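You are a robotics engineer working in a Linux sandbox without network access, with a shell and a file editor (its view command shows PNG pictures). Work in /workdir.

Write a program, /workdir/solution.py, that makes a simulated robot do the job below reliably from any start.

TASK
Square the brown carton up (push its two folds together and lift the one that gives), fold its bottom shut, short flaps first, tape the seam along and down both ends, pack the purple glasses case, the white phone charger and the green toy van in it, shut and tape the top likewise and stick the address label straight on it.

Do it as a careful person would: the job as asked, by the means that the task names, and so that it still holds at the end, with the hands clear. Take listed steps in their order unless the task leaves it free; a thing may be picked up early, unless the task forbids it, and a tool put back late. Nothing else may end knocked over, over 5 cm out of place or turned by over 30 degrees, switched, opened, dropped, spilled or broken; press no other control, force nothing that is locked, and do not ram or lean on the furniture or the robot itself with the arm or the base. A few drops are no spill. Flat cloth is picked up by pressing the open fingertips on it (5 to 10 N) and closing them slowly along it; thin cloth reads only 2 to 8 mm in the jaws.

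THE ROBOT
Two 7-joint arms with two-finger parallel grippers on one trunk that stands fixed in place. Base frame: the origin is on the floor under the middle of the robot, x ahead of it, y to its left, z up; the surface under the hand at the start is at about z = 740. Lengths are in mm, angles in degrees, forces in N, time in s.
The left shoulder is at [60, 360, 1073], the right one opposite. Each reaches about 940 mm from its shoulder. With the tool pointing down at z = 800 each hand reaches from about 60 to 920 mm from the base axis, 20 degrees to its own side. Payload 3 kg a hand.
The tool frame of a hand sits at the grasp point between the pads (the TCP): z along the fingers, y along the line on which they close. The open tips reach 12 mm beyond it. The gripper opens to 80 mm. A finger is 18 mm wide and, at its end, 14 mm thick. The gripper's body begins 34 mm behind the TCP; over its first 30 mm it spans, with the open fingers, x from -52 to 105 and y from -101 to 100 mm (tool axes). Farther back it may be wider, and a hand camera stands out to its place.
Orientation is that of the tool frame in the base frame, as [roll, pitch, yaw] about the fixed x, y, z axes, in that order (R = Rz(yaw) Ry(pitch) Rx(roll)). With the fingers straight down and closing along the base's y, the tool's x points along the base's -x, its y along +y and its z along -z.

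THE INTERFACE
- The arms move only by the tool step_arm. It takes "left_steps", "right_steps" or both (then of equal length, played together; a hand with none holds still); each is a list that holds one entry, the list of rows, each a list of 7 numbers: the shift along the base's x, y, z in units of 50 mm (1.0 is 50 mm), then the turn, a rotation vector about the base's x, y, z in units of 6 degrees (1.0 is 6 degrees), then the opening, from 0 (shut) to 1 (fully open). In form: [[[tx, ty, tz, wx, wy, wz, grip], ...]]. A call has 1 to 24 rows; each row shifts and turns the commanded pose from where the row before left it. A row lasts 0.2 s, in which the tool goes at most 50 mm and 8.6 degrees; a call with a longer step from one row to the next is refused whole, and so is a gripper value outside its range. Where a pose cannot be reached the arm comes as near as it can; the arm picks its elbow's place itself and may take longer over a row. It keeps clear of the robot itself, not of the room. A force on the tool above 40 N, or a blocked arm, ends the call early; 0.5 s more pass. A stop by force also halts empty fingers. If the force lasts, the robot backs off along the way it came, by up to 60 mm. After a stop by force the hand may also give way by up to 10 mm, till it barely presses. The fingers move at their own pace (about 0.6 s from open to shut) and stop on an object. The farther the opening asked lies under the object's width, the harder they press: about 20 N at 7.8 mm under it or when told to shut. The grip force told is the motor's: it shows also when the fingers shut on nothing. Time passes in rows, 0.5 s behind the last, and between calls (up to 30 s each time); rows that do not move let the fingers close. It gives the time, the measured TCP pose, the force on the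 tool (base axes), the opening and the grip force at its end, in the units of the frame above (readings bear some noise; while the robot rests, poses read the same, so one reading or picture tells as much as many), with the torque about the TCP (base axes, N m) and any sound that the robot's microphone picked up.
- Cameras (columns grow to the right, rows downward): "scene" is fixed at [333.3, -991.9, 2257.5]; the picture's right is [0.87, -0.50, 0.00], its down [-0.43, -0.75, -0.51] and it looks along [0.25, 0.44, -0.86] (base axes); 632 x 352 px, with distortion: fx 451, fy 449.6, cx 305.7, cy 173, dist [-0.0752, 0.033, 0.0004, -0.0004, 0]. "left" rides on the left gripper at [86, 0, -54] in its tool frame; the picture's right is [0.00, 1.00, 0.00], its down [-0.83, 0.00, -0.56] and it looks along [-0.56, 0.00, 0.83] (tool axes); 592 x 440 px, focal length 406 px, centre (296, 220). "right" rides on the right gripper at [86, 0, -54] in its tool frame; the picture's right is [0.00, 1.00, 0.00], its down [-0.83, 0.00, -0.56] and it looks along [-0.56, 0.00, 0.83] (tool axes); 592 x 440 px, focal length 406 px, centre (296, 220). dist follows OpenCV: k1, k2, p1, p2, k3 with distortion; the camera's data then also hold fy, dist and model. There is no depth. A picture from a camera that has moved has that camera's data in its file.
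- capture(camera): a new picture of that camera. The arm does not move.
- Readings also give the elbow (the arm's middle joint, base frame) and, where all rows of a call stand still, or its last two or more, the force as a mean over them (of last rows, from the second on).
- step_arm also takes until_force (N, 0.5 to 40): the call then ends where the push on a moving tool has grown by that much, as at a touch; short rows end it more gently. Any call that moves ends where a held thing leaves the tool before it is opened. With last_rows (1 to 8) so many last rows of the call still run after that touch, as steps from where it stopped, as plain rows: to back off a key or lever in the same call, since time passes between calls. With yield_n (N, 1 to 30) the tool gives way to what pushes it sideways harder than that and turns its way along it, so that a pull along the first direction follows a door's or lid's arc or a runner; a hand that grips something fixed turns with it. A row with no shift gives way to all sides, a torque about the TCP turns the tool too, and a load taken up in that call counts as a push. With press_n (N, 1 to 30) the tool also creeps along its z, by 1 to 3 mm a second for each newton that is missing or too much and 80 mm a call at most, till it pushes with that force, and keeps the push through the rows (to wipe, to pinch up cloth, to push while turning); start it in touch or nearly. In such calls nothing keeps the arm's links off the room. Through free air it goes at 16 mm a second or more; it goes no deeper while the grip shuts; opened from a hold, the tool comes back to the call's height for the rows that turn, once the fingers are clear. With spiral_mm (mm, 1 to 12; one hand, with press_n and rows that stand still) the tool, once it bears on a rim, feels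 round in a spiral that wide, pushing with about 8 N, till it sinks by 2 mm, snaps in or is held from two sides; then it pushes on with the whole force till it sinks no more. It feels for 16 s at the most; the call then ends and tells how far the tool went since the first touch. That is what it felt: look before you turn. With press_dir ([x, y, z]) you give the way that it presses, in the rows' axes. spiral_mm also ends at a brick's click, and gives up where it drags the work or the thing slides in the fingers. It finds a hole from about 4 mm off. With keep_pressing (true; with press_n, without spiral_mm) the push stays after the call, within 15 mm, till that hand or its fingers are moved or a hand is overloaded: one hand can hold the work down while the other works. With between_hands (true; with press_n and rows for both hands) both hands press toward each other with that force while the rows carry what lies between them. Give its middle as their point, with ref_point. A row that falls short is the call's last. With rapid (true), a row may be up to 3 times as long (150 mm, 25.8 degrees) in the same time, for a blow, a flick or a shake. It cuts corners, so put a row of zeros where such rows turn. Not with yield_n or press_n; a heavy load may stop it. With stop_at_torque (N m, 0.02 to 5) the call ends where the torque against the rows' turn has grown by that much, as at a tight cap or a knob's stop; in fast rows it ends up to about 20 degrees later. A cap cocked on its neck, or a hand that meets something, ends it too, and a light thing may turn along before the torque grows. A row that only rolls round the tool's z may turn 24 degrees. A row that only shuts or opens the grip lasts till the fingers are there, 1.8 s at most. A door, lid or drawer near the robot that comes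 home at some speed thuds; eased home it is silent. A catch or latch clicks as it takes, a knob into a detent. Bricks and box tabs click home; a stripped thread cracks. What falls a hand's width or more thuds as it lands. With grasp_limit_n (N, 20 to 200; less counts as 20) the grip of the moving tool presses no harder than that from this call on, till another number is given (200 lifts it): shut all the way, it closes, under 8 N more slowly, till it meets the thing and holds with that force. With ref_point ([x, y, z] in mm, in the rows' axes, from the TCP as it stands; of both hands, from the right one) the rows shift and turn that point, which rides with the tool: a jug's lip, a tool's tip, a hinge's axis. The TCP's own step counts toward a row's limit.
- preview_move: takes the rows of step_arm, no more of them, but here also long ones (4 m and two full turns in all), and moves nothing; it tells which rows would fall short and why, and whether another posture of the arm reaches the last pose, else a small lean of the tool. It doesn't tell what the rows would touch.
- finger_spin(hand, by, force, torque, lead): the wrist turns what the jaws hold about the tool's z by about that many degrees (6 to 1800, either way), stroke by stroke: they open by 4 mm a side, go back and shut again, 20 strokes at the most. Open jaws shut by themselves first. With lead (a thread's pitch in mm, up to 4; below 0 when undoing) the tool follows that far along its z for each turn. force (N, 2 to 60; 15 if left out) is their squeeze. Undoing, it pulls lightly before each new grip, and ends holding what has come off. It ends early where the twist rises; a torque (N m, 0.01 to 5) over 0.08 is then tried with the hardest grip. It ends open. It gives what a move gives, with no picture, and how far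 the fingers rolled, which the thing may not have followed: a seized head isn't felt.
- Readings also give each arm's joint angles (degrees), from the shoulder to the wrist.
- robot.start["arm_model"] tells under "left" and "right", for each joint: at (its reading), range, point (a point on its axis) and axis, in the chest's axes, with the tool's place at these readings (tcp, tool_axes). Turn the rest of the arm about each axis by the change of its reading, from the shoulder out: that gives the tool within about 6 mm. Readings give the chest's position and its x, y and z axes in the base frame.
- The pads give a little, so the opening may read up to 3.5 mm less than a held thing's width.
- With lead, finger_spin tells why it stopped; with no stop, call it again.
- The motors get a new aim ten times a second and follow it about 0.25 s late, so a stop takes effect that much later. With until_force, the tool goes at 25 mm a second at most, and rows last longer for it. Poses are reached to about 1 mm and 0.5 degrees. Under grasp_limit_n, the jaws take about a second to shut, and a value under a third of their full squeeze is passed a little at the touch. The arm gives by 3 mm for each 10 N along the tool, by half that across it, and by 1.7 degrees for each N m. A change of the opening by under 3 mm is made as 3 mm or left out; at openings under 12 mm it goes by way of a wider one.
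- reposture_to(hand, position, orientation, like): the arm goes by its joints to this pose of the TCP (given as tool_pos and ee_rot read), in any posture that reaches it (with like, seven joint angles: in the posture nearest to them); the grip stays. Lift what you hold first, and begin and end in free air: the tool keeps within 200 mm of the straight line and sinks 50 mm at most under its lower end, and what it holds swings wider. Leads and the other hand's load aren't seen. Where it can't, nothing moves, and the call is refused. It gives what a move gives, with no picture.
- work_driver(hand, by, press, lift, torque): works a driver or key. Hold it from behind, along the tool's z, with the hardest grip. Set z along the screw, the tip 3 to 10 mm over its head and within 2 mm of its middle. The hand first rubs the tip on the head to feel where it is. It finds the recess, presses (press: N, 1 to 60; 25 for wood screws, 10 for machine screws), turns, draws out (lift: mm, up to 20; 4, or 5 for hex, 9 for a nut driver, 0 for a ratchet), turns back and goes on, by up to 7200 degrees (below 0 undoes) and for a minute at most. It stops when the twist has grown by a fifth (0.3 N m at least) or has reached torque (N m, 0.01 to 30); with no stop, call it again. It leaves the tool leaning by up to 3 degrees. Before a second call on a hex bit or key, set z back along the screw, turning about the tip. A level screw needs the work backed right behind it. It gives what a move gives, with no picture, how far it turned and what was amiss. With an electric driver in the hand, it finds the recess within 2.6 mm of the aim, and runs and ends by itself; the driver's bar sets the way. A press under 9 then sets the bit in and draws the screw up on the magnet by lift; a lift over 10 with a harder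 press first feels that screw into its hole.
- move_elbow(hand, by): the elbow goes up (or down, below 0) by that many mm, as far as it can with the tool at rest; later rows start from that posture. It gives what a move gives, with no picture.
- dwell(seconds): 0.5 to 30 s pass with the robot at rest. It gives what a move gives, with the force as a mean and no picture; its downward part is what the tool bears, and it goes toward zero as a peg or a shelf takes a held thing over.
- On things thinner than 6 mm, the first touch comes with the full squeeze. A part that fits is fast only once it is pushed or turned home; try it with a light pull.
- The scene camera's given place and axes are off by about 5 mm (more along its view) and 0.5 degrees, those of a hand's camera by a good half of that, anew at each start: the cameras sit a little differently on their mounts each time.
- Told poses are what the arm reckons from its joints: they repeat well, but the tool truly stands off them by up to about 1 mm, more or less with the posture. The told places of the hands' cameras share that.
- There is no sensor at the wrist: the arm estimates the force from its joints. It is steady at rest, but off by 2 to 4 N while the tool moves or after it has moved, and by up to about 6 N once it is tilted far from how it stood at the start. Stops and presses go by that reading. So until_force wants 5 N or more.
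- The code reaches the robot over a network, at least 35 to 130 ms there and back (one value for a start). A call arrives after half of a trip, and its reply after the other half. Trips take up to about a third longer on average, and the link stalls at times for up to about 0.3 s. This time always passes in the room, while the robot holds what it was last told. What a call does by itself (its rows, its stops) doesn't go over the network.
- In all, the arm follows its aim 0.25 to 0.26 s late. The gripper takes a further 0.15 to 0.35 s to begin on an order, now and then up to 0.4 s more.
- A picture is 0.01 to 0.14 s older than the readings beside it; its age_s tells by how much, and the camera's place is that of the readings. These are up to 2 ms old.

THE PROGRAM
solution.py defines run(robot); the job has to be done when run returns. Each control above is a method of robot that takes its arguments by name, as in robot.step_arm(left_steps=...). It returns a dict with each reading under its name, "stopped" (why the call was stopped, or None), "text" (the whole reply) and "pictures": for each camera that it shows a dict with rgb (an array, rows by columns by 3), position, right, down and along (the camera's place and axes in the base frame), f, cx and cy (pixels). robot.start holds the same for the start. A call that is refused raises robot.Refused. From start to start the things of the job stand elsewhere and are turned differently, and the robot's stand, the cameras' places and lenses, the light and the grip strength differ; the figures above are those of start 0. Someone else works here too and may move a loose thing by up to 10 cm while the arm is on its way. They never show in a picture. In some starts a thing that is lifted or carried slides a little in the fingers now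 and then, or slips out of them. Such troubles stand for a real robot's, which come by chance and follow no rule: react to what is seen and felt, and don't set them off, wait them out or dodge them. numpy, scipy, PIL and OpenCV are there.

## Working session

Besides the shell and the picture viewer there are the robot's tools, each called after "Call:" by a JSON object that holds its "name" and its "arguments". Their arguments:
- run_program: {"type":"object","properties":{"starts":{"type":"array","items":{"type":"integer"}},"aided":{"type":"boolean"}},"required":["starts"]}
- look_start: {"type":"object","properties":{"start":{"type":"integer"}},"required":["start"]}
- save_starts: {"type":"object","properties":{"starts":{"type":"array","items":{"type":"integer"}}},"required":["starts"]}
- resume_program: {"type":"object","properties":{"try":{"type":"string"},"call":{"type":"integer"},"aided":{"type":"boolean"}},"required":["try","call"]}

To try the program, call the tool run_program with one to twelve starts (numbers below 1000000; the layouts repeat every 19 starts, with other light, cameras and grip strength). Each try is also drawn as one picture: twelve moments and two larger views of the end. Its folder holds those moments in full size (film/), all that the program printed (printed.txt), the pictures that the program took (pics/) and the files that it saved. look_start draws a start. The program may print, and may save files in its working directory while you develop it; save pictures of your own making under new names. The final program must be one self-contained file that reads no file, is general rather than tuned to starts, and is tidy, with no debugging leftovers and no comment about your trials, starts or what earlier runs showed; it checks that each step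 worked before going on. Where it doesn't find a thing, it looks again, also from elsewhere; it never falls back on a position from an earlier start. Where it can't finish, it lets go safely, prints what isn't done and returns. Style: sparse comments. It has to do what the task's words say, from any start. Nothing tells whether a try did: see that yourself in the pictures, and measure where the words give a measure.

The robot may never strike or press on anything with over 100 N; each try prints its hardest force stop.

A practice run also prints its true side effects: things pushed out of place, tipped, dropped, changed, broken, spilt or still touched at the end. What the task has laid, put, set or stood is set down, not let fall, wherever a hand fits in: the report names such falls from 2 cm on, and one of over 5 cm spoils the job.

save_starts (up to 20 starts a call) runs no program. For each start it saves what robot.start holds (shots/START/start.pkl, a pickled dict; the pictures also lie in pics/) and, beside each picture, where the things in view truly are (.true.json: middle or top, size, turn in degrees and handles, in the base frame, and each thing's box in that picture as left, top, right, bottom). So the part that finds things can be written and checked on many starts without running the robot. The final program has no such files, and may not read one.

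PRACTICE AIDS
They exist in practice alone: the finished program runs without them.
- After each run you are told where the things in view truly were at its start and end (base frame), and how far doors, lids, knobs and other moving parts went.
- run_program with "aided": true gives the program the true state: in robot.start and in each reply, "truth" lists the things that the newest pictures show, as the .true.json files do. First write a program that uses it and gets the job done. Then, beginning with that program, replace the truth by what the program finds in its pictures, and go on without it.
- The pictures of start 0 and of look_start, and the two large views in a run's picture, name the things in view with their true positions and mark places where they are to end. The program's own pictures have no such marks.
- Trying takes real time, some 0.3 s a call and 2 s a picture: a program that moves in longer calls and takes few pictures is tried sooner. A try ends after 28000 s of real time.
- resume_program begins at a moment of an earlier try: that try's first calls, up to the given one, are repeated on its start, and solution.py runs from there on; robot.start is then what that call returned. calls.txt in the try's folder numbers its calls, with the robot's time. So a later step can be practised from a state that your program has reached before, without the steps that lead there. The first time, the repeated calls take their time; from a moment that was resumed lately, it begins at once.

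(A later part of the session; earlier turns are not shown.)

```bash
cd /workdir; cat src/p1_base.py
```

```text
"""Squares a carton up, shuts and tapes its bottom, packs it, shuts and tapes its top and labels it."""
import copy
import itertools
from contextlib import suppress

import cv2
import numpy as np
from scipy.optimize import minimize
from scipy.spatial.transform import Rotation

X, Y, Z = np.eye(3)
HANDS = ('left', 'right')
SIDE = {'left': 1, 'right': -1}
TABLE = 740.0


class Trouble(Exception):
    """A step did not work."""


def vec(*v):
    return np.array(v[0] if len(v) == 1 else v, float)


def unit(v):
    return vec(v) / np.linalg.norm(v)


def sin(a):
    return np.sin(np.radians(a))


def cos(a):
    return np.cos(np.radians(a))


def wrap(a, period=360):
    return (a + period / 2) % period - period / 2


def heading(v):
    return np.degrees(np.arctan2(v[1], v[0]))


def level(a):
    return vec(cos(a), sin(a), 0)


def at(p, z):
    return vec(p[0], p[1], z)


def rot(axis, a):
    return Rotation.from_rotvec(unit(axis) * np.radians(a)).as_matrix()


def angle_between(R, Q):
    return np.degrees(Rotation.from_matrix(R @ Q.T).magnitude())


def frame(z, x):
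    z = unit(z)
    x = unit(x - z * (x @ z))
    return np.column_stack([x, np.cross(z, x), z])


def down(camera, lean=0):
    """Fingers down, the camera toward the level direction given; a lean above 0 raises the camera."""
    return frame(camera * sin(lean) - Z * cos(lean), camera * cos(lean) + Z * sin(lean))


DOWN = down(-X)
SHOULDER = {'left': vec(60, 360, 1073), 'right': vec(60, -360, 1073)}
MID_AZIMUTH = {'left': 115, 'right': 245}


def azimuth(hand, R):
    """The camera's heading, counted within the range that the wrist can roll through."""
    a = heading(np.cross(Z, R[:, 1])) if abs(R[2, 1]) < .5 else heading(R[:, 0])
    return MID_AZIMUTH[hand] + wrap(a - MID_AZIMUTH[hand])


def reach_left(hand, p, R):
    """How many mm the arm could stretch beyond this pose."""
    d = R.T @ (SHOULDER[hand] - p) + 207 * Z
    return 715 - np.hypot(np.hypot(d[0], d[1]) - 88, d[2])


def within_reach(hand, p, R, margin=2):
    for _ in range(3):
        spare = reach_left(hand, p, R)
        p = p + unit(at(SHOULDER[hand] - p, 0)) * (np.clip(spare, margin, 509) - spare)
    return p


class Arms:
    """Moves the hands through waypoints (position, orientation, gap, least rows); None keeps a value."""

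    def __init__(self, robot):
        self.robot = robot
        self.now = robot.start
        self.grip = {h: 0 if self.now[h + '_grasp_force'] > 5 else min(1, self.gap(h) / 80) for h in HANDS}
        self.heard = ''
        self.sync()

    def sync(self):
        self.aim = {h: self.pose(h) for h in HANDS}

    def pose(self, h):
        return vec(self.now[h + '_tool_pos']), Rotation.from_euler('xyz', self.now[h + '_ee_rot'], degrees=True).as_matrix()

    def p(self, h):
        return self.aim[h][0].copy()

    def R(self, h):
        return self.aim[h][1].copy()

    def gap(self, h):
        return self.now[h + '_finger_gap']

    def force(self, h):
        return vec(self.now[h + '_ft_force'])

    def leg(self, h, p, R, n):
        """n rows from the aim to this pose, bent where the arm cannot stretch or fold so far."""
        p0, R0 = self.aim[h]
        spin = Rotation.from_matrix(R @ R0.T).as_rotvec()
        places = [p0] + [within_reach(h, p0 + (p - p0) * k, Rotation.from_rotvec(spin * k).as_matrix() @ R0)
                         for k in np.arange(1, n + 1) / n]
        return np.c_[np.diff(places, axis=0) / 50, np.tile(np.degrees(spin) / 6 / n, (n, 1))]

    def plan(self, ways, step, turn):
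        rows = {h: [] for h in ways}
        grip = dict(self.grip)
        for points in itertools.zip_longest(*ways.values()):
            goals, n = {}, 1
            for h, point in zip(ways, points):
                p, R, gap, least = (*(point or ()), None, None, None, None)[:4]
                p, R = goals[h] = self.p(h) if p is None else vec(p), self.R(h) if R is None else R
                if gap is not None:
                    grip[h] = float(np.clip(gap / 80, 0, 1))
                n = max(n, least or 1, int(np.ceil(max(np.linalg.norm(p - self.p(h)) / step, angle_between(R, self.R(h)) / turn))))
            for n in range(n, 3 * n + 1):
                legs = {h: self.leg(h, *goal, n) for h, goal in goals.items()}
                if all(np.linalg.norm(leg[:, :3], axis=1).max() < .98 for leg in legs.values()):
                    break
            for h, leg in legs.items():
                rows[h] += [row + [grip[h]] for row in leg.tolist()]
                self.aim[h] = self.p(h) + 50 * leg[:, :3].sum(0), goals[h][1]
        return rows

    def go(self, left=None, right=None, step=45, turn=8, **options):
        """Returns True where it ended at the touch that until_force asked for."""
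        rows = self.plan({h: w for h, w in zip(HANDS, (left, right)) if w}, step, turn)
        for i in range(0, max(map(len, rows.values())), 24):
            part = {h: r[i:i + 24] for h, r in rows.items()}
            try:
                self.now = self.robot.step_arm(**{h + '_steps': [r] for h, r in part.items()}, **options)
            except self.robot.Refused as why:
                self.sync()
                raise Trouble(f'a move was refused: {why}')
            self.grip.update({h: r[-1][6] for h, r in part.items()})
            lines = self.now['text'].split('\n')
            self.heard += ''.join(' ' + line.strip() for line in lines if line.startswith('heard'))
            why = self.now['stopped'] or next((line for line in lines if 'out of reach' in line), None)
            if why:
                self.sync()
                if 'until_force' in options and 'as was asked' in why:
                    return True
                raise Trouble(why)
        return False

    def move(self, h, *way, **options):
        return self.go(**{h: way}, **options)

    def both(self, pairs, **options):
        return self.go([pair[0] for pair in pairs], [pair[1] for pair in pairs], **options)

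    def path(self, h, p, R, gap=None, over=None):
        """Waypoints to a pose, rolling the wrist the way that it can go, and by way of the height over."""
        p0, R0 = self.aim[h]
        a, b = (p0, vec(p)) if over is None else (at(p0, max(p0[2], over)), at(p, max(p[2], over)))
        way = [(a,)] if a[2] > p0[2] + 1 else []
        roll = azimuth(h, R) - azimuth(h, R0)
        if abs(roll) > 120:
            way.append(((a + b) / 2, rot(Z, roll / 2) @ R0))
        way.append((b, R, gap))
        return way + ([(p,)] if b[2] > p[2] + 1 else [])

    def travel(self, h, p, R, gap=None, over=None):
        self.move(h, *self.path(h, p, R, gap, over))

    def reposture(self, h, p, R):
        """Goes to a pose in free air with the elbow up and the wrist unflipped."""
        like = [0, 15, 0, 100, 0, 75, float(SIDE[h] * (azimuth(h, R) - 180))]
        try:
            self.now = self.robot.reposture_to(hand=h, position=p.tolist(), like=like,
                                               orientation=Rotation.from_matrix(R).as_euler('xyz', degrees=True).tolist())
            self.sync()
        except self.robot.Refused:
            self.travel(h, p, R)

    def shut(self, *hands):
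        self.go(**{h: [(None, None, 0, 6)] for h in hands})

    def bear_down(self, h, force=16):
        for _ in range(2):
            self.move(h, (self.p(h) + np.clip((self.force(h)[2] - force) * .45, -5, 3) * Z,))

    def back_off(self, h, by, gap=None):
        self.move(h, (None, None, gap, 4 if gap else 1), (self.p(h) - by * self.R(h)[:, 2],), step=20)
```

```bash
cd /workdir; cat src/p2_vision.py src/p3_plan.py
```

```text
# ---------------------------------------------------------------- seeing

CAMERA_PLACE = vec(86, 0, -54)
FINGER_MARKS = vec([59.8, 393], [532.2, 393])
FINGER_DEPTH = 85
FINGER_OUTLINE = np.int32([[0, 360], [60, 305], [160, 305], [165, 440], [0, 440]])
# The ranges of hue, of saturation and of brightness, the table's being 1.
COLOURS = {'table': (160, 212, .18, 1, .2, 9), 'card': (12, 52, .24, 1, .2, 9), 'white': (0, 360, 0, .17, .95, 9),
           'purple': (235, 305, .28, 1, .2, 9), 'green': (85, 160, .35, 1, .2, 9), 'red': (-25, 14, .35, 1, .35, 9),
           'slate': (198, 260, .05, 1, 0, .95), 'black': (-140, 150, 0, 1, 0, .3)}


def sample(image, points):
    x, y = np.float32(points - .5).transpose(2, 0, 1)
    return cv2.remap(image, x, y, cv2.INTER_LINEAR, borderMode=cv2.BORDER_REPLICATE)


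def finger_mark(grey, guess, side):
    """The apex of the V in which an open finger's white body meets its black pad."""
    spots = np.mgrid[-36:37, -36:37].reshape(2, -1).T + guess
    arms = [unit((side * .48, -.88)), unit((side * .46, .89))]
    normals = [side * np.sign(a[1]) * vec(a[1], -a[0]) for a in arms]
    contrast = []
    for a, n in zip(arms, normals):
        line = spots[:, None] + np.arange(6, 36, 2)[:, None] * a
        contrast.append((sample(grey, line - 2 * n) - sample(grey, line + 2 * n)).mean(1))
    apex = spots[np.argmax(np.minimum(*contrast))]
    across, offsets = np.arange(-5, 5.01, .25), []
    for a, n in zip(arms, normals):
        profile = sample(grey, apex + np.arange(10, 32)[:, None, None] * a + across[:, None] * n).mean(0)
        edge = -np.diff(profile)
        edge = np.maximum(0, edge - .3 * edge.max())
        offsets.append(n @ apex + edge @ (across[1:] - .125) / edge.sum())
    return np.linalg.solve(normals, offsets)


def calibrate(picture):
    """A hand camera's shift and roll on its mount and its colour gains, from the open fingers."""
    rgb = np.float32(picture['rgb'])
    a, b = (finger_mark(rgb.mean(2), m, s) for m, s in zip(FINGER_MARKS, (1, -1)))
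    middle = vec(picture['cx'], picture['cy'])
    depth = FINGER_DEPTH * np.ptp(FINGER_MARKS[:, 0]) / np.linalg.norm(b - a)
    roll = rot(Z, -heading(b - a))
    nominal = FINGER_DEPTH * np.r_[(FINGER_MARKS.mean(0) - middle) / picture['f'], 1]
    seen = depth * np.r_[((a + b) / 2 - middle) / picture['f'], 1]
    patch = np.mgrid[-3:4, -6:7].transpose(1, 2, 0)
    white = sample(rgb, np.vstack([patch + a - (10, 0), patch + b + (10, 0)])).mean((0, 1))
    return nominal - roll @ seen, roll, white.mean() / white


class View:
    """A picture of a hand camera, taken with open fingers."""

    def __init__(self, picture, calibration):
        shift, roll, gains = calibration
        axes = np.column_stack([picture['right'], picture['down'], picture['along']])
        self.place, self.axes = vec(picture['position']) + axes @ shift, axes @ roll
        self.f, self.middle = picture['f'], vec(picture['cx'], picture['cy'])
        self.rgb = rgb = cv2.GaussianBlur(np.float32(picture['rgb'] * gains / 255), (0, 0), .8)
        self.hsv = cv2.cvtColor(rgb, cv2.COLOR_RGB2HSV).transpose(2, 0, 1)
        h, s, v = self.hsv
        teal = v[(np.abs(h - 190) < 12) & (s > .25)]
        v /= np.median(teal) if teal.size > 5000 else .4
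        self.known = np.ones(rgb.shape[:2], np.uint8)
        cv2.fillPoly(self.known, [FINGER_OUTLINE], 0)
        self.known &= self.known[:, ::-1]
        self.masks = {}

    def mask(self, colours):
        if colours not in self.masks:
            h, s, v = self.hsv
            m = np.zeros(h.shape, bool)
            for h0, h1, s0, s1, v0, v1 in (COLOURS[c] for c in colours.split()):
                m |= ((h - h0) % 360 <= h1 - h0) & (s >= s0) & (s <= s1) & (v >= v0) & (v <= v1)
            m = cv2.morphologyEx(np.uint8(m), cv2.MORPH_CLOSE, np.ones((5, 5)))
            self.masks[colours] = m & self.known
        return self.masks[colours]

    def without(self, parts):
        """The same view with the outlines of these parts left out."""
        view, drawn = copy.copy(self), np.zeros_like(self.known)
        for part in parts:
            cv2.fillConvexPoly(drawn, cv2.convexHull(np.int32(self.project(part))), 1)
        view.known, view.masks = self.known & ~cv2.dilate(drawn, np.ones((9, 9))), {}
        return view

    def project(self, points):
        d = (points - self.place) @ self.axes
        return self.middle + self.f * d[..., :2] / np.maximum(d[..., 2:], 20)

    def hit(self, pixels, z):
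        d = np.c_[(vec(pixels) + .5 - self.middle) / self.f, np.ones(len(pixels))] @ self.axes.T
        return self.place + d * (z - self.place[2]) / np.minimum(d[:, 2:], -.05)

    def redness(self, points):
        red, green, _ = sample(self.rgb, self.project(points)[None])[0].mean(0)
        return np.log((red + .005) / (green + .005))

    def held_gun(self):
        """The row at which the held tape gun's plate begins, and how much of the picture its handle fills."""
        h, s, _ = self.hsv
        plate = ((np.abs(h - 33) < 14) & (s > .45))[240:, 410:440].mean(1) > .4
        return np.argmax(np.r_[plate, True]), self.mask('red')[220:300].mean()

    def shows(self, points):
        """The share of these points that lies within the picture and clear of the fingers."""
        x, y = np.int32(self.project(points)).T
        rows, columns = self.known.shape
        return np.mean((x >= 0) & (x < columns) & (y >= 0) & (y < rows) & (self.known[y % rows, x % columns] > 0))

    def overlap(self, parts, colours, ring=0):
        """Counts the seen pixels, and those of that colour, in the outline of convex parts and in a ring round it."""
        outlines = [self.project(part) - .5 for part in parts]
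        corners = np.vstack(outlines)
        x0, y0 = np.maximum(corners.min(0) - ring - 1, 0).astype(int)
        x1, y1 = np.minimum(corners.max(0) + ring + 2, self.known.shape[::-1]).astype(int)
        if x1 <= x0 or y1 <= y0:
            return np.zeros(4)
        drawn = np.zeros((y1 - y0, x1 - x0), np.uint8)
        for outline in outlines:
            cv2.fillConvexPoly(drawn, cv2.convexHull(np.int32(np.round((outline - (x0, y0)) * 16))), 1, shift=4)
        known, mask = self.known[y0:y1, x0:x1], self.mask(colours)[y0:y1, x0:x1]
        rim = cv2.dilate(drawn, np.ones((2 * ring + 1,) * 2)) - drawn if ring else drawn[:1, :1]
        return vec([cv2.countNonZero(a & b) if a.shape == b.shape else 0 for a in (drawn, rim) for b in (known, mask)])

    def seeds(self, colours, z, width):
        """Middles of the patches of that colour that are about so wide, as points at the height z."""
        room = cv2.distanceTransform(self.mask(colours), cv2.DIST_L2, 5)
        found = []
        for _ in range(30):
            _, r, _, pixel = cv2.minMaxLoc(room)
            if r < 4:
                break
            point = self.hit([pixel], z)[0]
            if .25 < r * ((point - self.place) @ self.axes[:, 2]) / self.f / width < .95:
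                found.append(point)
            cv2.circle(room, pixel, int(1.5 * r), 0, -1)
        return found

    def table(self):
        """The outline of the part of the table that is seen."""
        m = cv2.morphologyEx(self.mask('table'), cv2.MORPH_OPEN, np.ones((9, 9)))
        outline = max(cv2.findContours(m, cv2.RETR_EXTERNAL, cv2.CHAIN_APPROX_SIMPLE)[0], key=cv2.contourArea)
        return self.hit(outline[:, 0], TABLE)[:, :2]


def inside(outline, p):
    return cv2.pointPolygonTest(outline, (float(p[0]), float(p[1])), True)


def block(xs, ys, zs):
    return vec(list(itertools.product(xs, ys, zs)))


def rounded(length, width, r, zs, x=0, y=0):
    return vec([(x + np.sign(cos(a)) * (length / 2 - r) + r * cos(a), y + np.sign(sin(a)) * (width / 2 - r) + r * sin(a), z)
                for a in range(9, 360, 18) for z in zs])


class Shape:
    """A thing's looks. Its pose is x, y, turn and whatever else build takes."""

    def __init__(self, name, colours, build, height, width, turns, extra=(), ground=None):
        self.name, self.colours, self.build, self.ground = name, colours, build, ground
        self.height, self.width, self.turns, self.extra = height, width, turns, extra

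    def parts(self, pose):
        c, s = cos(pose[2]), sin(pose[2])
        turn = vec([c, s, 0], [-s, c, 0], Z)
        return [part @ turn + at(pose, TABLE) for part in self.build(*pose[3:])]

    def shown(self, views, pose):
        return max(v.shows(np.vstack(self.parts(pose))) for v in views)

    def score(self, views, pose):
        """Near 1 where the colour fills the outline and ends there."""
        parts = self.parts(pose)
        area, filled, rim, spilt = sum(v.overlap(parts, self.colours, 4 if self.width < 100 else 10) for v in views)
        if area < 300 or self.shown(views, pose) < .3:
            return 0
        score = filled / area - spilt / max(rim, 1)
        if self.ground:
            _, _, rim, ground = sum(v.overlap(parts, self.ground, 7) for v in views)
            score -= max(0, .5 - ground / max(rim, 1))
        return score

    def fit(self, views, pose, scale=12):
        def misfit(q):
            area, filled, _, _ = sum(v.overlap(self.parts(q), self.colours) for v in views)
            return area - 2 * filled

        pose = vec(pose)
        for s in (scale, 3):
            simplex = np.vstack([pose, pose + np.diag([s, s, s * .6] + [s * .6] * (len(pose) - 3))])
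            pose = minimize(misfit, pose, method='Nelder-Mead',
                            options={'initial_simplex': simplex, 'xatol': .15, 'fatol': np.inf, 'maxfev': 350}).x
        return self.score(views, pose), pose

    def search(self, views, table, near=None):
        """The best fit: at the pose near if it fits there, else anywhere on the table."""
        if near is not None and len(near) != 3 + len(self.extra):
            near = np.r_[near[:3], self.extra]
        fits = [] if near is None else [self.fit(views, near)]
        if fits and fits[0][0] > .8:
            return fits[0]
        extra = self.extra if near is None else near[3:]
        spots = [p for v in views for p in v.seeds(self.colours, TABLE + self.height, self.width)
                 if inside(table, p) > 15 and p[0] < 1000]
        guesses = [np.r_[p[:2], a, extra] for p in spots for a in self.turns]
        guesses.sort(key=lambda q: -self.score(views, q) - self.shown(views, q) / 5)
        fits += [self.fit(views, q) for q in guesses[:5]]
        return max(fits, key=lambda fit: fit[0] + self.shown(views, fit[1]) / 5, default=(0, None))


# The carton: lengths between its creases, its board, and its pivots' heights when it stands on its flaps or its bottom.
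LONG, SHORT, BOARD, FLAP = 240, 170, 3.5, 86
HALF_LONG, HALF_SHORT = (LONG + BOARD) / 2, (SHORT + BOARD) / 2
HIGH_RIM, LOW_RIM = TABLE + 182.5, TABLE + 98.5


def tube(shear):
    """The four walls with their flaps unfolded: along the long walls, across them, along the creases."""
    a, b = vec(LONG / 2, 0, 0), SHORT / 2 * level(shear)
    corners = [-a - b, a - b, a + b, b - a]
    walls = []
    for i, (p, q) in enumerate(zip(corners, corners[1:] + corners[:1])):
        along = unit(q - p)
        out, half = BOARD * np.cross(along, Z), 132.5 if i % 2 else 136
        walls.append(vec([c + o + w * Z for c in (p + along, q - along) for o in (0, out) for w in (-half, half)]))
    return walls


def lying(shear):
    lift = BOARD + SHORT / 2 * sin(shear)
    return [wall[:, (0, 2, 1)] + lift * Z for wall in tube(shear)]


def standing(shear):
    return [np.vstack(tube(shear)) + 136 * Z]


def box(rim, long_flaps=(90, 90), short_flaps=(90, 90)):
    """The squared carton, seam along x, with its upper flaps folded in by these angles."""
    h = rim - TABLE
    parts = [block((-123.5, 123.5), (-88.5, 88.5), (0, h + BOARD))]
    for s, a, b in zip((1, -1), long_flaps, short_flaps):
        parts.append(vec([(x, s * (HALF_SHORT - r * sin(a)), h + BOARD + r * cos(a)) for x in (-119, 119) for r in (0, FLAP)]))
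        parts.append(vec([(s * (HALF_LONG - r * sin(b)), y, h + r * cos(b)) for y in (-84, 84) for r in (0, FLAP)]))
    return parts


def rigid(*parts):
    return lambda: parts


HALF_TURN, FULL_TURN, ABOUT_X = range(0, 180, 20), range(0, 360, 20), range(-30, 31, 15)
LYING = Shape('carton', 'card', lying, 12, 272, range(-135, -44, 15), (2,))
STANDING = Shape('carton', 'card black', standing, 136, 200, range(-120, -59, 15), (27,))
BOTTOM_UP = Shape('carton', 'card black', lambda a, b: box(HIGH_RIM, (a, b)), 186, 177, ABOUT_X, (47, 47))
OPEN_BOX = Shape('carton', 'card black purple', lambda a, b, c, d: box(LOW_RIM, (a, b), (c, d)), 140, 200, ABOUT_X,
                 (0, 0, 0, 0))
SHUT_BOX = Shape('carton', 'card black', lambda a, b: box(LOW_RIM, (a, b)), 102, 177, ABOUT_X, (47, 47))
GUN = Shape('tape gun', 'red', rigid(rounded(72, 72, 36, (57,)), rounded(132, 21.5, 6, (16, 43), -120.5, -27)),
            57, 72, range(-180, 180, 6))
LABEL, STUCK_LABEL = (Shape('label', 'white', rigid(block((-57.3, 57.3), (-38.3, 38.3), (z,))), z, 76, range(-80, 81, 20),
                            ground=ground) for z, ground in ((75, 'slate'), (104, 'card')))
CASE = Shape('glasses case', 'purple', rigid(np.vstack([rounded(152, 52.7, 14, (9, 28.5)), rounded(142, 43, 9, (0, 36))])),
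             18, 55, HALF_TURN)
CHARGER = Shape('charger', 'white', rigid(np.vstack([rounded(54, 46, 6, (5, 25)), rounded(50, 42, 4, (2, 28))])),
                14, 55, HALF_TURN)
VAN = Shape('toy van', 'white green', rigid(block((-42, 42), (-18, 18), (6, 20)), block((-42, 26), (-17, 17), (20, 38))),
            20, 45, FULL_TURN)


# ---------------------------------------------------------------- room for the hands

def grid(spacing, *spans):
    return block(*(np.linspace(a, b, int(np.ceil(abs(b - a) / spacing)) + 1) for a, b in spans))


FINGER = np.vstack([grid(10, (-9, 9), (0, 14), (-8, 12)), grid(13, (-10, 10), (0, 25), (-34, -22))])
BODY = np.vstack([grid(20, (-20, 20), (-102, 102), (-100, -34)), grid(18, (-52, -28), (-17, 17), (-78, -42)),
                  grid(16, (76, 108), (-16, 16), (-77, -45)), grid(30, (-44, 44), (-44, 44), (-198, -108))])


def hand_points(p, R, gap):
    finger = FINGER + gap / 2 * Y
    return np.vstack([finger, finger * (1, -1, 1), BODY]) @ R.T + p


def placed(points, pose):
    return points @ rot(Z, pose[2]).T + at(pose, TABLE)


# Rounded blocks in a thing's own frame: x, y, length, width, bottom, top, corner radius.
BULK = {'tape gun': [(0, 0, 110, 110, 0, 58, 55), (-121, -27, 132, 22, 0, 44, 5), (-60, -14, 50, 52, 0, 12, 0),
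                     (68, -40, 105, 68, 0, 55, 12)],
        'label': [(26, 0, 120, 118, 0, 75, 4), (-38, 0, 38, 76, 71, 77, 0)],
        'flat carton': [(0, 0, 414, 272, 0, 13, 0)],
        'open carton': [(0, 0, 256, 320, 0, 190, 0)],
        'glasses case': [(0, 0, 152, 54, 0, 36, 14)],
        'charger': [(0, 0, 54, 46, 0, 28, 6), (0, 0, 84, 16, 8, 20, 0)],
        'toy van': [(0, 0, 88, 39, 0, 38, 2)]}


def clearance(points, things):
    """The least distance of the points from things given as {name: pose}."""
    least = 99.0
    for name, pose in things.items():
        local = (points - at(pose, TABLE)) @ rot(Z, pose[2])
        for x, y, length, width, bottom, top, r in BULK[name]:
            d = np.abs(local - (x, y, (top + bottom) / 2)) - (length / 2 - r, width / 2 - r, (top - bottom) / 2)
            side = np.hypot(*np.maximum(d[:, :2], 0).T) + np.minimum(d[:, :2].max(1), 0) - r
            apart = np.hypot(np.maximum(side, 0), np.maximum(d[:, 2], 0)) + np.minimum(np.maximum(side, d[:, 2]), 0)
            least = min(least, apart.min())
    return least


class Item:
    """A thing to pack: its size, the height of the grip and the grip's offsets from its middle, the packing one first."""
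    LEAN = 23

    def __init__(self, shape, length, width, height, grip, offsets):
        self.shape, self.name = shape, shape.name
        self.width, self.grip, self.offsets = width, grip, offsets
        self.gap = width + 22
        self.top = grid(20, (-length / 2, length / 2), (-width / 2, width / 2), (height, height))

    def grasp(self, pose, lean, offset, tilt):
        d = level(pose[2])
        return at(pose, TABLE + self.grip) + offset * d, rot(d, tilt) @ down(d, lean)

    def hover(self, pose, style):
        p, R = self.grasp(pose, style[0], 0, 0)
        return p + R @ vec(30, 0, -130), R

    def room(self, pose, style, others):
        p, R = self.grasp(pose, *style)
        hand = hand_points(p, R, self.gap)
        limits = (reach_left('left', p, R), reach_left('left', *self.hover(pose, style)),
                  172 - abs(azimuth('left', R) - MID_AZIMUTH['left']), 3 * (hand[:, 2].min() - TABLE - 3))
        points = np.vstack([hand, placed(self.top, pose)])
        return min(*limits, clearance(np.vstack([points - k * R[:, 2] for k in (0, 25, 55)]), others))

    def best_grasp(self, pose, others, packing, facing=180):
        """The room round the best grasp, the pose as that grasp faces it, and its style: lean, offset and tilt."""
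        leans, offsets = ((self.LEAN,), self.offsets[:1]) if packing else ((self.LEAN, 10, 0, -12, -22), self.offsets)
        options = []
        for skew, tilt in ((0, 0),) if packing else ((0, 0), (20, 0), (-20, 0), *itertools.product((0, 20, -20), (12, -12))):
            for turn, lean, offset in itertools.product((0, 180), leans, offsets):
                q, style = vec(pose[0], pose[1], pose[2] + turn + skew), (lean, offset, tilt)
                room = self.room(q, style, others)
                effort = (abs(azimuth('left', down(level(q[2]))) - facing) + 3 * abs(lean - self.LEAN)
                          + 5 * abs(offset - self.offsets[0]) + 10 * (abs(skew) + abs(tilt)))
                options.append((min(room, 13) - effort / 100, room, q, style))
            best = max(options, key=lambda option: option[0])[1:]
            if best[0] > 2:
                break
        return best

    def best_spot(self, pose, style, others, table, least_y):
        """A free place to the left of least_y from which it can be taken for packing."""
        spots = []
        for x, y, turn in itertools.product(range(560, 870, 15), np.arange(least_y + 25, 460, 15), range(90, 271, 45)):
            q = vec(x, y, turn)
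            top = placed(self.top, q)
            room = min(top[:, 1].min() - least_y + 4, min(inside(table, c) for c in top[[0, len(top) // 2, -1]]) - 30)
            if room > 0:
                apart = clearance(top, others)
                effort = np.hypot(x - pose[0], y - pose[1]) + abs(turn - azimuth('left', down(level(pose[2])))) / 2
                spots.append((min(room, apart - 20, 10) + min(apart, 70) / 10 - effort / 60, q))
        spots.sort(key=lambda s: -s[0])

        def merit(spot):
            room = min(self.room(spot[1], style, others), self.best_grasp(spot[1], others, True)[0])
            return spot[0] + 2 * min(room, 10)

        if not spots:
            raise Trouble(f'there is no room to put the {self.name} aside')
        return max(spots[:80], key=merit)[1]


ITEMS = (Item(CASE, 152, 53, 36, 29, (7, -10, 28, -28, 45, -45)), Item(CHARGER, 84, 46, 28, 25, (0, -8, 8)),
         Item(VAN, 88, 38, 38, 32, (0, -12, 12)))


def folds(pose, shear=None):
    """The left and right folds of the lying carton, as they stand or with the right one lifted, and its long axis."""
    u = level(pose[2])
    left = at(pose, TABLE + BOARD) - (LONG + SHORT * cos(pose[3])) / 2 * u
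    shear = pose[3] if shear is None else shear
    return left, left + (LONG + SHORT * cos(shear)) * u + SHORT * sin(shear) * Z, u


def on_folds(pose, shear=None, squeeze=0, lean=8):
    """Both hands' poses with their fingertips' edges against the folds."""
    left, right, u = folds(pose, shear)
    corner, Rl, Rr = vec(-9, 0, 12), down(-u, -lean), down(u, -8)
    return (left + squeeze * u + max(0, lean - 8) * .05 * Z - Rl @ corner, Rl, 60), (right - squeeze * u - Rr @ corner, Rr, 60)


def askew(pose):
    return abs(pose[2] + 90) > 6


def room_at_folds(pose, others):
    """The room for the hands to turn the flat carton square to the table or, once it is, to open it."""
    room = []
    for turn in np.linspace(pose[2], -90, 3) if askew(pose) else pose[2:3]:
        q = vec(*pose[:2], turn, pose[3])
        hands = [*on_folds(q, squeeze=-10), on_folds(q, lean=8 if askew(pose) else 21)[0]]
        room += [reach_left(h, p + rise * Z, R) for h, (p, R, _) in zip(HANDS, hands) for rise in (0, 150)]
        room += [clearance(np.vstack([hand_points(*h) for h in hands]), others),
                 clearance(placed(grid(25, (-207, 207), (-136, 136), (8, 8)), q), others) - 3]
    return min(room)


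def place_to_open(pose, others, near_edge):
    """The place that the flat carton is best slid to; its own, if that will do."""
    def room(q):
        return min(room_at_folds(q, others), q[0] - near_edge - 65, 16 if askew(q) else min(q[0] - 635, 16))

    if room(pose) > 6:
        return pose
    return max((pose + (x, y, 0, 0) for x in range(-120, 61, 10) for y in range(-40, 101, 10)),
               key=lambda q: room(q) - np.hypot(*(q - pose)[:2]) / 15)
```

```bash
cd /workdir; sed -n 1,430p src/p4_job.py
```

```text
# ---------------------------------------------------------------- the job

# Places on the tape gun as it lies on its side, from the hub of its roll; x toward its nose.
GUN_GRIP, GUN_ROLLER, GUN_NOSE = vec(-74, -27, 29), vec(107.5, -61, 29), vec(115, -61, 0)
GUN_HANDLE, GUN_HOLD = 23, down(-X, 5)
WHITE_THINGS = (LABEL, VAN, CHARGER)
OVER_FLAPS = LOW_RIM + FLAP + 60
LOOKOUTS = ({'left': (536, 110, 1176), 'right': (536, -430, 1176)}, {'left': (600, -40, 1100), 'right': (600, -600, 1100)},
            {'left': (600, 270, 1100), 'right': (600, -250, 1100)})


def on_flap(hinge, out, angle, camera, r=66, gap=None, lean=0):
    """Fingers astride a flap that stands up from its hinge, bent outward by the angle."""
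    d = Z * cos(angle) + out * sin(angle)
    return hinge + r * d, frame(-d * cos(lean) - camera * sin(lean), camera), gap


def on_short_flaps(middle, shear, turn=0, bends=(0, 0), lift=0, r=66, gap=None):
    """Both hands astride the short bottom flaps of the standing carton."""
    G = rot(Z, turn - max(0, shear - 90) / 2)
    out, along = G @ level(shear), G @ level(shear + 90)
    return [on_flap(at(middle, HIGH_RIM + lift) + s * (LONG / 2 * G @ Y + BOARD / 2 * out - 28 * along),
                    s * out, bend, s * along, r, gap) for s, bend in zip((1, -1), bends)]


def on_gun(pose, rear=0):
    return placed(GUN_GRIP - rear * X, pose), rot(Z, pose[2]) @ GUN_HOLD


def handy(pose):
    """The gun's pose, moved toward the right arm as far as its reach needs."""
    p, R = on_gun(pose)
    return pose + within_reach('right', p, R, 15) - p


class Job:
    def __init__(self, robot):
        self.robot, self.arms = robot, Arms(robot)
        self.calibration, self.pose = {}, {}
        self.table = self.near_edge = self.site = self.seam = self.gun_home = None
        self.busy, self.lifted, self.loads, self.carriers = set(), set(), {}, ()

    # ------------------------------------------------------------ looking

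    def view(self, h):
        picture = self.robot.capture(camera=h)['pictures'][h]
        if h not in self.calibration:
            self.calibration[h] = calibrate(picture)
        return View(picture, self.calibration[h])

    def look_from(self, poses, over=None):
        self.arms.go(**{h: self.arms.path(h, p, R, 80, over) + [(None, None, 80, 2)] for h, (p, R, *_) in poses.items()})
        return [self.view(h) for h in poses]

    def apart_from_its_like(self, shape, views):
        parts = [part for other in WHITE_THINGS if shape in WHITE_THINGS and other is not shape and other.name in self.pose
                 for part in other.parts(self.pose[other.name])]
        return [v.without(parts) for v in views] if parts else views

    def find(self, shape, views):
        score, pose = shape.search(self.apart_from_its_like(shape, views), self.table, self.pose.get(shape.name))
        if score > .68:
            self.pose[shape.name] = pose
        return score > .68

    def look_round(self, places):
        return self.look_from({h: (p, DOWN) for h, p in places.items() if h not in self.busy}, 1100)

    def hunt(self, shape):
        if not any(self.find(shape, self.look_round(places)) for places in LOOKOUTS):
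            raise Trouble(f'the {shape.name} is not to be seen')

    def close_in(self, shape, hover, over=None):
        """Looks at a thing from the poses that hover gives for its pose, till it is where it was expected."""
        for _ in range(5):
            before = self.pose[shape.name]
            if not self.find(shape, self.look_from(hover(before), over)):
                self.hunt(shape)
                continue
            change = self.pose[shape.name][:3] - before[:3]
            if np.hypot(*change[:2]) < 20 and abs(wrap(change[2], 180)) < 15:
                return self.pose[shape.name]
        raise Trouble(f'the {shape.name} could not be located')

    def watch(self, shape, top, hands=HANDS, apart=150):
        """Looks at the carton from above its sides; gives its middle on the table and its axes."""
        def hover(pose):
            return {h: (at(pose, top + 240) + vec(-30, SIDE[h] * apart, 0), down(SIDE[h] * Y, 5)) for h in hands}

        pose = self.close_in(shape, hover, top + 60)
        return at(pose, 0), rot(Z, pose[2])

    def others(self, *skip, **carton):
        things = {name: pose for name, pose in self.pose.items() if name in BULK and name not in skip}
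        return {**things, **{kind + ' carton': pose for kind, pose in carton.items()}}

    def survey(self):
        views = self.look_round(LOOKOUTS[0])
        self.table = cv2.convexHull(np.float32(np.vstack([v.table() for v in views])))
        for shape in (LYING, GUN, LABEL, CASE, VAN, CHARGER):
            if not self.find(shape, views):
                self.hunt(shape)
        self.near_edge = next(x for x in range(400, 800) if inside(self.table, (x, -150)) > 0)
        label = self.pose['label']
        beside = min(label[1] - k * sin(label[2]) for k in (57, 200))
        self.site = vec(max(648, self.near_edge + 88), np.clip(beside - 160, -205, -130), 0)
        # At a distant site the tape gun reaches the far end only if the seam is turned toward its arm.
        self.seam = max(-18, .3 * (648 - self.site[0]))

    # ------------------------------------------------------------ carrying things

    def lower(self, h, p, margin=10):
        self.arms.move(h, (p + margin * Z,), step=25)
        return self.arms.move(h, (p - 8 * Z,), step=5, until_force=6)

    def holds(self, h, width):
        return abs(self.arms.gap(h) - width + 1) < 5

    def take(self, h, p, R, width, gap, lift):
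        """Feels its way down to a grasp and lifts the thing; False, with the hand drawn back, where it isn't there."""
        a = self.arms
        if not a.move(h, (p,), until_force=12):
            a.shut(h)
        if self.holds(h, width):
            self.loads[h] = p, R, width, gap, lift
            self.busy.add(h)
            a.move(h, (p - lift * R[:, 2],), step=18)
            if self.holds(h, width):
                return True
        self.release(h, gap, max(0, (a.p(h) - p) @ R[:, 2] + lift) + 20)
        return False

    def put(self, h, p=None, R=None, over=None):
        """Sets the hand's load down at this grasp pose, or where it came from."""
        *source, _, gap, lift = self.loads[h]
        p, R = source if p is None else (p, R)
        self.arms.travel(h, p - lift * R[:, 2], R, over=over)
        self.lower(h, p)
        self.release(h, gap, lift)

    def release(self, h, gap, by):
        self.loads.pop(h, None)
        self.busy.discard(h)
        self.arms.back_off(h, by, gap)

    def pick(self, item, others, packing, over):
        """Takes an item in the left hand and gives its pose and the style of the grasp; None where there is no room."""
        a = self.arms

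        def plan(pose):
            return item.best_grasp(pose, others, packing, azimuth('left', a.R('left')))

        for _ in range(4):
            pose = self.close_in(item.shape, lambda q: {'left': item.hover(*plan(q)[1:])}, over)
            room, pose, style = plan(pose)
            if room < (3 if packing else -2):
                return None
            p, R = item.grasp(pose, *style)
            a.travel('left', p - 60 * R[:, 2], R, item.gap)
            if self.take('left', p, R, item.width, item.gap, 55):
                return pose, style
        raise Trouble(f'the {item.name} could not be picked up')

    def park(self, item, others, least_y, over):
        grasp = self.pick(item, others, False, over)
        if grasp:
            spot = item.best_spot(*grasp, {**others, 'open carton': at(self.site, self.seam)}, self.table, least_y)
            self.put('left', *item.grasp(spot, *grasp[1]), over)
            self.pose[item.name] = spot

    def clear_table(self):
        """Puts the things to pack out of the way of the work on the carton."""
        carton = self.pose['carton']
        fixed = self.others(*(item.name for item in ITEMS))
        taken = place_to_open(carton, fixed, self.near_edge)
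        opened = place_to_open(vec(*taken[:2], -90, taken[3]), fixed, self.near_edge)
        least_y = max(folds(taken)[0][1] + 145, folds(opened)[0][1] + 145, self.site[1] + 215)
        for _ in range(3):
            left = [item for item in ITEMS if placed(item.top, self.pose[item.name])[:, 1].min() < least_y - 5]
            if not left:
                return
            for item in sorted(left, key=lambda item: -self.pose[item.name][1]):
                self.park(item, self.others(item.name, flat=carton), least_y, TABLE + 130)
        raise Trouble('the table could not be cleared')

    # ------------------------------------------------------------ squaring the carton up

    def look_at_folds(self):
        return self.close_in(LYING, lambda q: {h: (at(p, TABLE + 190), R) for h, (p, R, _) in zip(HANDS, on_folds(q, squeeze=-10))},
                             TABLE + 150)

    def drag(self, goal):
        """Slides the flat carton under the right hand's fingertips."""
        a = self.arms

        def hover(q):
            return {'right': (at(q, TABLE + 330) - 110 * X, DOWN)}

        a.travel('left', vec(560, 200, 1050), down(Y), 80, TABLE + 190)
        pose = self.close_in(LYING, hover, TABLE + 150)
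        a.travel('right', at(pose, TABLE + 45), down(level(pose[2] - 90)))
        a.move('right', (at(pose, TABLE + 20),), step=6)
        a.move('right', (at(pose + (goal - pose) * 1.03, TABLE + 20),), step=8)
        a.move('right', (at(a.p('right'), TABLE + 150),), step=25)
        self.pose['carton'] = goal

    def open_carton(self):
        """Pushes the folds together and lifts the right one, so that the carton stays a little open."""
        a = self.arms
        for _ in range(8):
            goal = place_to_open(self.pose['carton'], self.others(), self.near_edge)
            if np.hypot(*(goal - self.pose['carton'])[:2]) > 5:
                self.drag(goal)
            pose = self.look_at_folds()
            if room_at_folds(pose, self.others()) < 2:
                continue
            pose[3] = pose[3] if pose[3] > 5 else 2
            a.both([[(p + 40 * Z, R, gap) for p, R, gap in on_folds(pose, squeeze=-10)]])
            if a.both([on_folds(pose, squeeze=-10)], until_force=13):
                continue
            if askew(pose):
                a.both([on_folds(pose, squeeze=4)], step=4)
                way = [on_folds(vec(*pose[:2], turn, pose[3]), squeeze=4) for turn in np.linspace(pose[2], -90, 6)[1:]]
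                pose[2] = -90
                a.both(way + [on_folds(pose, squeeze=-10)], step=8, turn=3)
                continue
            a.both([on_folds(pose, squeeze=15 if pose[3] < 6 else 6)], step=4)
            a.both([on_folds(pose, *s) for s in ((6, 15), (10, 13), (15, 9), (20, 7)) if s[0] > pose[3]], step=3)
            rise = (30, 5, 12), (40, 4, 15), (50, 3, 19), (60, 3, 21), (67, 3, 21)
            fall = (55, 2, 21), (40, 1, 20), (28, 0, 18), (21, -3, 14), (17, -8, 10), (17, -20, 8)
            a.both([on_folds(pose, *s) for s in rise + fall], step=9)
            self.pose['carton'] = pose + np.r_[at(level(pose[2]) * SHORT / 2 * (cos(18) - cos(pose[3])), 0), 18 - pose[3]]
            if self.look_at_folds()[3] > 13:
                return
        raise Trouble('the carton did not open')

    def stand_up(self):
        """Takes the upper bottom flap, stands the carton on its top flaps and brings it to the site."""
        a = self.arms
        pose = self.pose['carton']
        left, _, u = folds(pose)
        w = np.cross(Z, u)
        hinge = left + (SHORT * cos(pose[3]) + 110) * u + (SHORT * sin(pose[3]) + 2) * Z - 50 * w

        def pitched(angle):
            return frame(w * cos(angle) - Z * sin(angle), u)

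        R = pitched(45)
        p = hinge - 54 * w + (4 + max(0, 18 - pose[3]) * 2) * Z
        a.go(left=a.path('left', self.site + vec(-60, 400, 1150), down(Y, 5), 80, 1000),
             right=a.path('right', p - 50 * w + 80 * Z, R, 50, p[2] + 130) + [(p - 45 * w,)])
        a.move('right', (p,), step=10)
        a.move('right', (hinge - 72 * R[:, 2], R, 0, 5), (None, None, 0, 4), step=10)
        if not self.holds('right', 6.5):
            raise Trouble('the fingers missed the bottom flap')
        end, way, self.carriers = hinge + 15 * w - 30 * u, [], ('right',)
        self.lifted.add('carton')
        for r in (20, 45, 60, 75, 90):
            R = pitched(max(r, 45))
            height = TABLE + 2 + 185 * sin(r) + 66 * cos(r) + (8 if r < 90 else 25)
            way.append((at(hinge + (end - hinge) * r / 90, height) - 70 * R[:, 2], R))
        a.move('right', *way, step=20, turn=5)
        middle = self.upright_site()
        grip = middle + SHORT / 2 * level(28 - 90) + vec(BOARD / 2, 10, HIGH_RIM + BOARD + 66)
        a.move('right', (grip + 28 * Z, down(-Y)), step=20, turn=4)
        a.move('right', (grip + 14 * Z,), step=20)
        a.move('right', (grip - 16 * Z,), step=5, until_force=6)
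        self.carriers = ()
        if not self.holds('right', 6.5):
            raise Trouble('the carton slipped out of the fingers')
        a.back_off('right', 150, 30)
        a.reposture('right', middle + vec(-30, -260, 1240), down(-Y, 5))
        self.pose['carton'] = np.r_[middle[:2], -90, 27]

    def erect(self):
        if 'carton' in self.lifted:
            views = self.look_round(LOOKOUTS[0])
            (standing_fit, upright), (lying_fit, flat) = (shape.search(views, self.table) for shape in (STANDING, LYING))
            if max(standing_fit, lying_fit) < .6:
                raise Trouble('the carton is not to be seen')
            self.pose['carton'] = upright if standing_fit > lying_fit else flat
            if standing_fit > lying_fit:
                return
        self.open_carton()
        self.stand_up()

    def upright_site(self):
        return vec(max(640, self.near_edge + 108), self.site[1], 0)

    def square(self):
        """Shears the standing carton past square by its short flaps, so that it stays square."""
        a = self.arms
        for _ in range(3):
            self.watch(STANDING, HIGH_RIM + FLAP, apart=210)
            pose = self.pose['carton']
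            turn, shear = pose[2] + 90, pose[3]
            a.go(**{h: a.path(h, *w) for h, w in zip(HANDS, on_short_flaps(pose, shear, turn, r=135, gap=44))})
            a.both([on_short_flaps(pose, shear, turn)], step=25)
            a.shut(*HANDS)
            if all(self.holds(h, 5) for h in HANDS):
                break
            a.both([[(None, None, 44, 4)] * 2, on_short_flaps(pose, shear, turn, r=135)], step=25)
        else:
            raise Trouble('the fingers missed the short flaps')
        middle, start = self.upright_site(), at(pose, 0)
        way = [on_short_flaps(start + (middle - start) * k, shear + (90 - shear) * k, turn * (1 - k), (6, 6), 4)
               for k in np.linspace(0, 1, 5)]
        way += [on_short_flaps(middle, s, 0, (6, 6), 4) for s in (105, 120, 135, 120, 105, 90.5)]
        way += [on_short_flaps(middle, 90.5, 0, bends) for bends in ((6, 6), (25, 20), (48, 35), (70, 45), (50, 22), (30, 0))]
        a.both(way, step=12, turn=5)
        if not all(self.holds(h, 5) for h in HANDS):
            raise Trouble('a short flap slipped out of the fingers')

    # ------------------------------------------------------------ folding

    def tuck(self, h, hinge, out, R, deepest):
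        """Bends a short flap that stands between the fingers inward, past flat, so that it stays down."""
        def pushing(angle, r, lean=0):
            G = rot(np.cross(out, Z), lean)
            contact = hinge + r * (Z * cos(angle) - out * sin(angle)) + BOARD / 2 * (out * cos(angle) + Z * sin(angle))
            return contact + G @ (12 * Z - out * (20 if angle <= 90 else 14)), G @ R, 40 if angle <= 90 else 0

        past = [pushing(*s) for s in ((100, 41), (115, 41), (128, 42), (145, 42), (160, 42, 8), (171, 44, 15)) if s[0] <= deepest]
        self.arms.move(h, (*pushing(8, 54), 4), *(pushing(angle, 54) for angle in (20, 40, 60, 75, 90)), step=8)
        self.arms.move(h, (*pushing(93, 41), 5), *past, step=6, turn=4)
        self.arms.move(h, *past[::-1], (hinge - 54 * out + 52 * Z,), (hinge - 20 * out + 130 * Z,), step=15)

    def fold_bottom_short_flaps(self):
        """Tucks each short flap while the other hand steadies the carton, then turns the seam to run along x."""
        a = self.arms
        self.square()
        middle = at(self.upright_site(), HIGH_RIM)
        hinge = middle + vec(-28, -HALF_LONG, 0)
        a.move('right', (hinge + vec(0, 8, 66), down(X), 16, 3))
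        self.tuck('right', hinge, -Y, down(X), 171)
        near = middle + vec(-HALF_SHORT, 0, BOARD)
        a.move('right', *(on_flap(near - 95 * Y, -X, 0, -Y, r, 40, 25) for r in (130, 68)), (None, None, 0, 6), step=30)
        if not self.holds('right', 5):
            raise Trouble('the fingers missed the near flap')
        hinge = middle + vec(28, HALF_LONG, 0)
        a.move('left', *(on_short_flaps(middle, 90, 0, (bend, 0))[0] for bend in (15, 0)), step=12)
        a.move('left', (hinge + vec(0, -8, 66), DOWN, 16, 3))
        self.tuck('left', hinge, Y, DOWN, 171)
        a.move('left', (self.site + vec(-20, 260, 1060), down(Y), 40))
        a.move('right', (None, None, 36, 4), on_flap(near, -X, 0, -Y), (None, None, 0, 6), step=25)
        way = []
        for k in np.linspace(0, 1, 7):
            G, c = rot(Z, k * (90 + self.seam)), middle + k * (at(self.site, HIGH_RIM) - middle)
            way.append(on_flap(c + G @ vec(-HALF_SHORT, 0, BOARD + (2 if k < 1 else 0)), -G @ X, 0, -G @ Y))
        a.move('right', *way, step=15, turn=5)
        if not self.holds('right', 5):
            raise Trouble('the near flap slipped out of the fingers')
        self.busy.add('right')
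        self.pose['carton'] = np.r_[self.site[:2], self.seam, 0, 0]

    def fold_long_flaps(self, shape, rim, shift=0):
        """Folds the left flap while the right hand steadies the carton, and bears down on it while the right is folded."""
        a, held = self.arms, 'right' in self.busy
        if not held:
            self.watch(shape, rim + FLAP)
        pose = self.pose['carton']
        middle, G, starts = at(pose, rim), rot(Z, pose[2]), dict(zip(HANDS, pose[3:]))

        def pushing(h, angle, r):
            out = SIDE[h] * G @ Y
            R = down(out, -30)
            contact = (middle + BOARD * Z + HALF_SHORT * out + (shift if h == 'left' else 0) * G @ X
                       + r * (Z * cos(angle) - out * sin(angle)) + BOARD / 2 * (out * cos(angle) + Z * sin(angle)))
            return contact - R @ vec(-9 if angle < 60 else 9, 0, 12), R, 50

        arc = (-25, 76), (0, 72), (20, 66), (40, 60), (59, 56), (75, 40), (90, 40)
        for h in HANDS if held else sorted(HANDS, key=starts.get, reverse=True):
            if h in self.busy:
                self.release(h, max(30, a.gap(h)), 70)
            lead = []
            if starts[h] < -20:
                p, R, gap = pushing(h, starts[h], FLAP)
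                lead = [(p + 18 * R[:, 2] + k * SIDE[h] * G @ Y, R, gap) for k in (16, 0)]
            p, R, gap = lead[0] if lead else pushing(h, *arc[0])
            a.travel(h, at(p, middle[2] + 130) + 15 * SIDE[h] * G @ Y, R, gap)
            a.move(h, (p,), step=25)
            a.move(h, *lead[1:], *(pushing(h, *s) for s in arc), step=9)
            a.bear_down(h)
        a.both([[pushing(h, *s) for h in HANDS] for s in ((75, 40), (59, 56), (40, 66), (30, 110))], step=15)
        self.pose['carton'] = np.r_[pose[:3], 47, 47]
        self.watch(shape, rim + BOARD)
        if min(self.pose['carton'][3:]) < 30:
            raise Trouble('the long flaps stand open')

    def fold_bottom_long_flaps(self):
        self.fold_long_flaps(BOTTOM_UP, HIGH_RIM)

    def fold_top_short_flaps(self):
        """The left hand holds the carton by its long flap while the right bends the short flaps in and holds them down."""
        a = self.arms

        def holding(middle, G, angle, r=66, gap=None):
            return on_flap(at(middle, LOW_RIM + BOARD) + HALF_SHORT * G @ Y, G @ Y, angle, -G @ X, r, gap)

        for _ in range(3):
            middle, G = self.watch(OPEN_BOX, LOW_RIM + FLAP)
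            left, right, *short = self.pose['carton'][3:]
            a.travel('left', *holding(middle, G, -left, 125, 44), over=1040)
            if not a.move('left', holding(middle, G, -left), until_force=12):
                a.shut('left')
            if self.holds('left', 5):
                break
            a.back_off('left', 70, 44)
        else:
            raise Trouble('the fingers missed the long top flap')
        middle, G = at(self.site, LOW_RIM), rot(Z, self.seam)
        along, across, R = G @ X, G @ Y, down(-G @ Y)
        a.move('left', holding(middle, G, 60), step=8, turn=3)
        for out, angle in zip((along, -along), short):
            hinge = middle + HALF_LONG * out + 25 * across
            top = hinge - 70 * sin(angle) * out
            a.move('right', (top + 130 * Z, R, 50), (top + 66 * Z,), step=30)
            self.tuck('right', hinge, out, R, 128)
        p = middle - 62 * across + (BOARD / 2 + 13) * Z
        a.move('right', (p + 110 * Z, down(-across, 12), 80), (p + 50 * Z,), step=30)
        a.move('right', (p,), step=8)
        a.move('left', holding(middle, G, 48), step=8, turn=4)
        a.back_off('left', 50, 30)
        self.busy.add('right')
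        self.pose['carton'] = np.r_[self.site[:2], self.seam, -48, right]

    def fold_top_long_flaps(self):
        self.fold_long_flaps(SHUT_BOX, LOW_RIM, -70)
```

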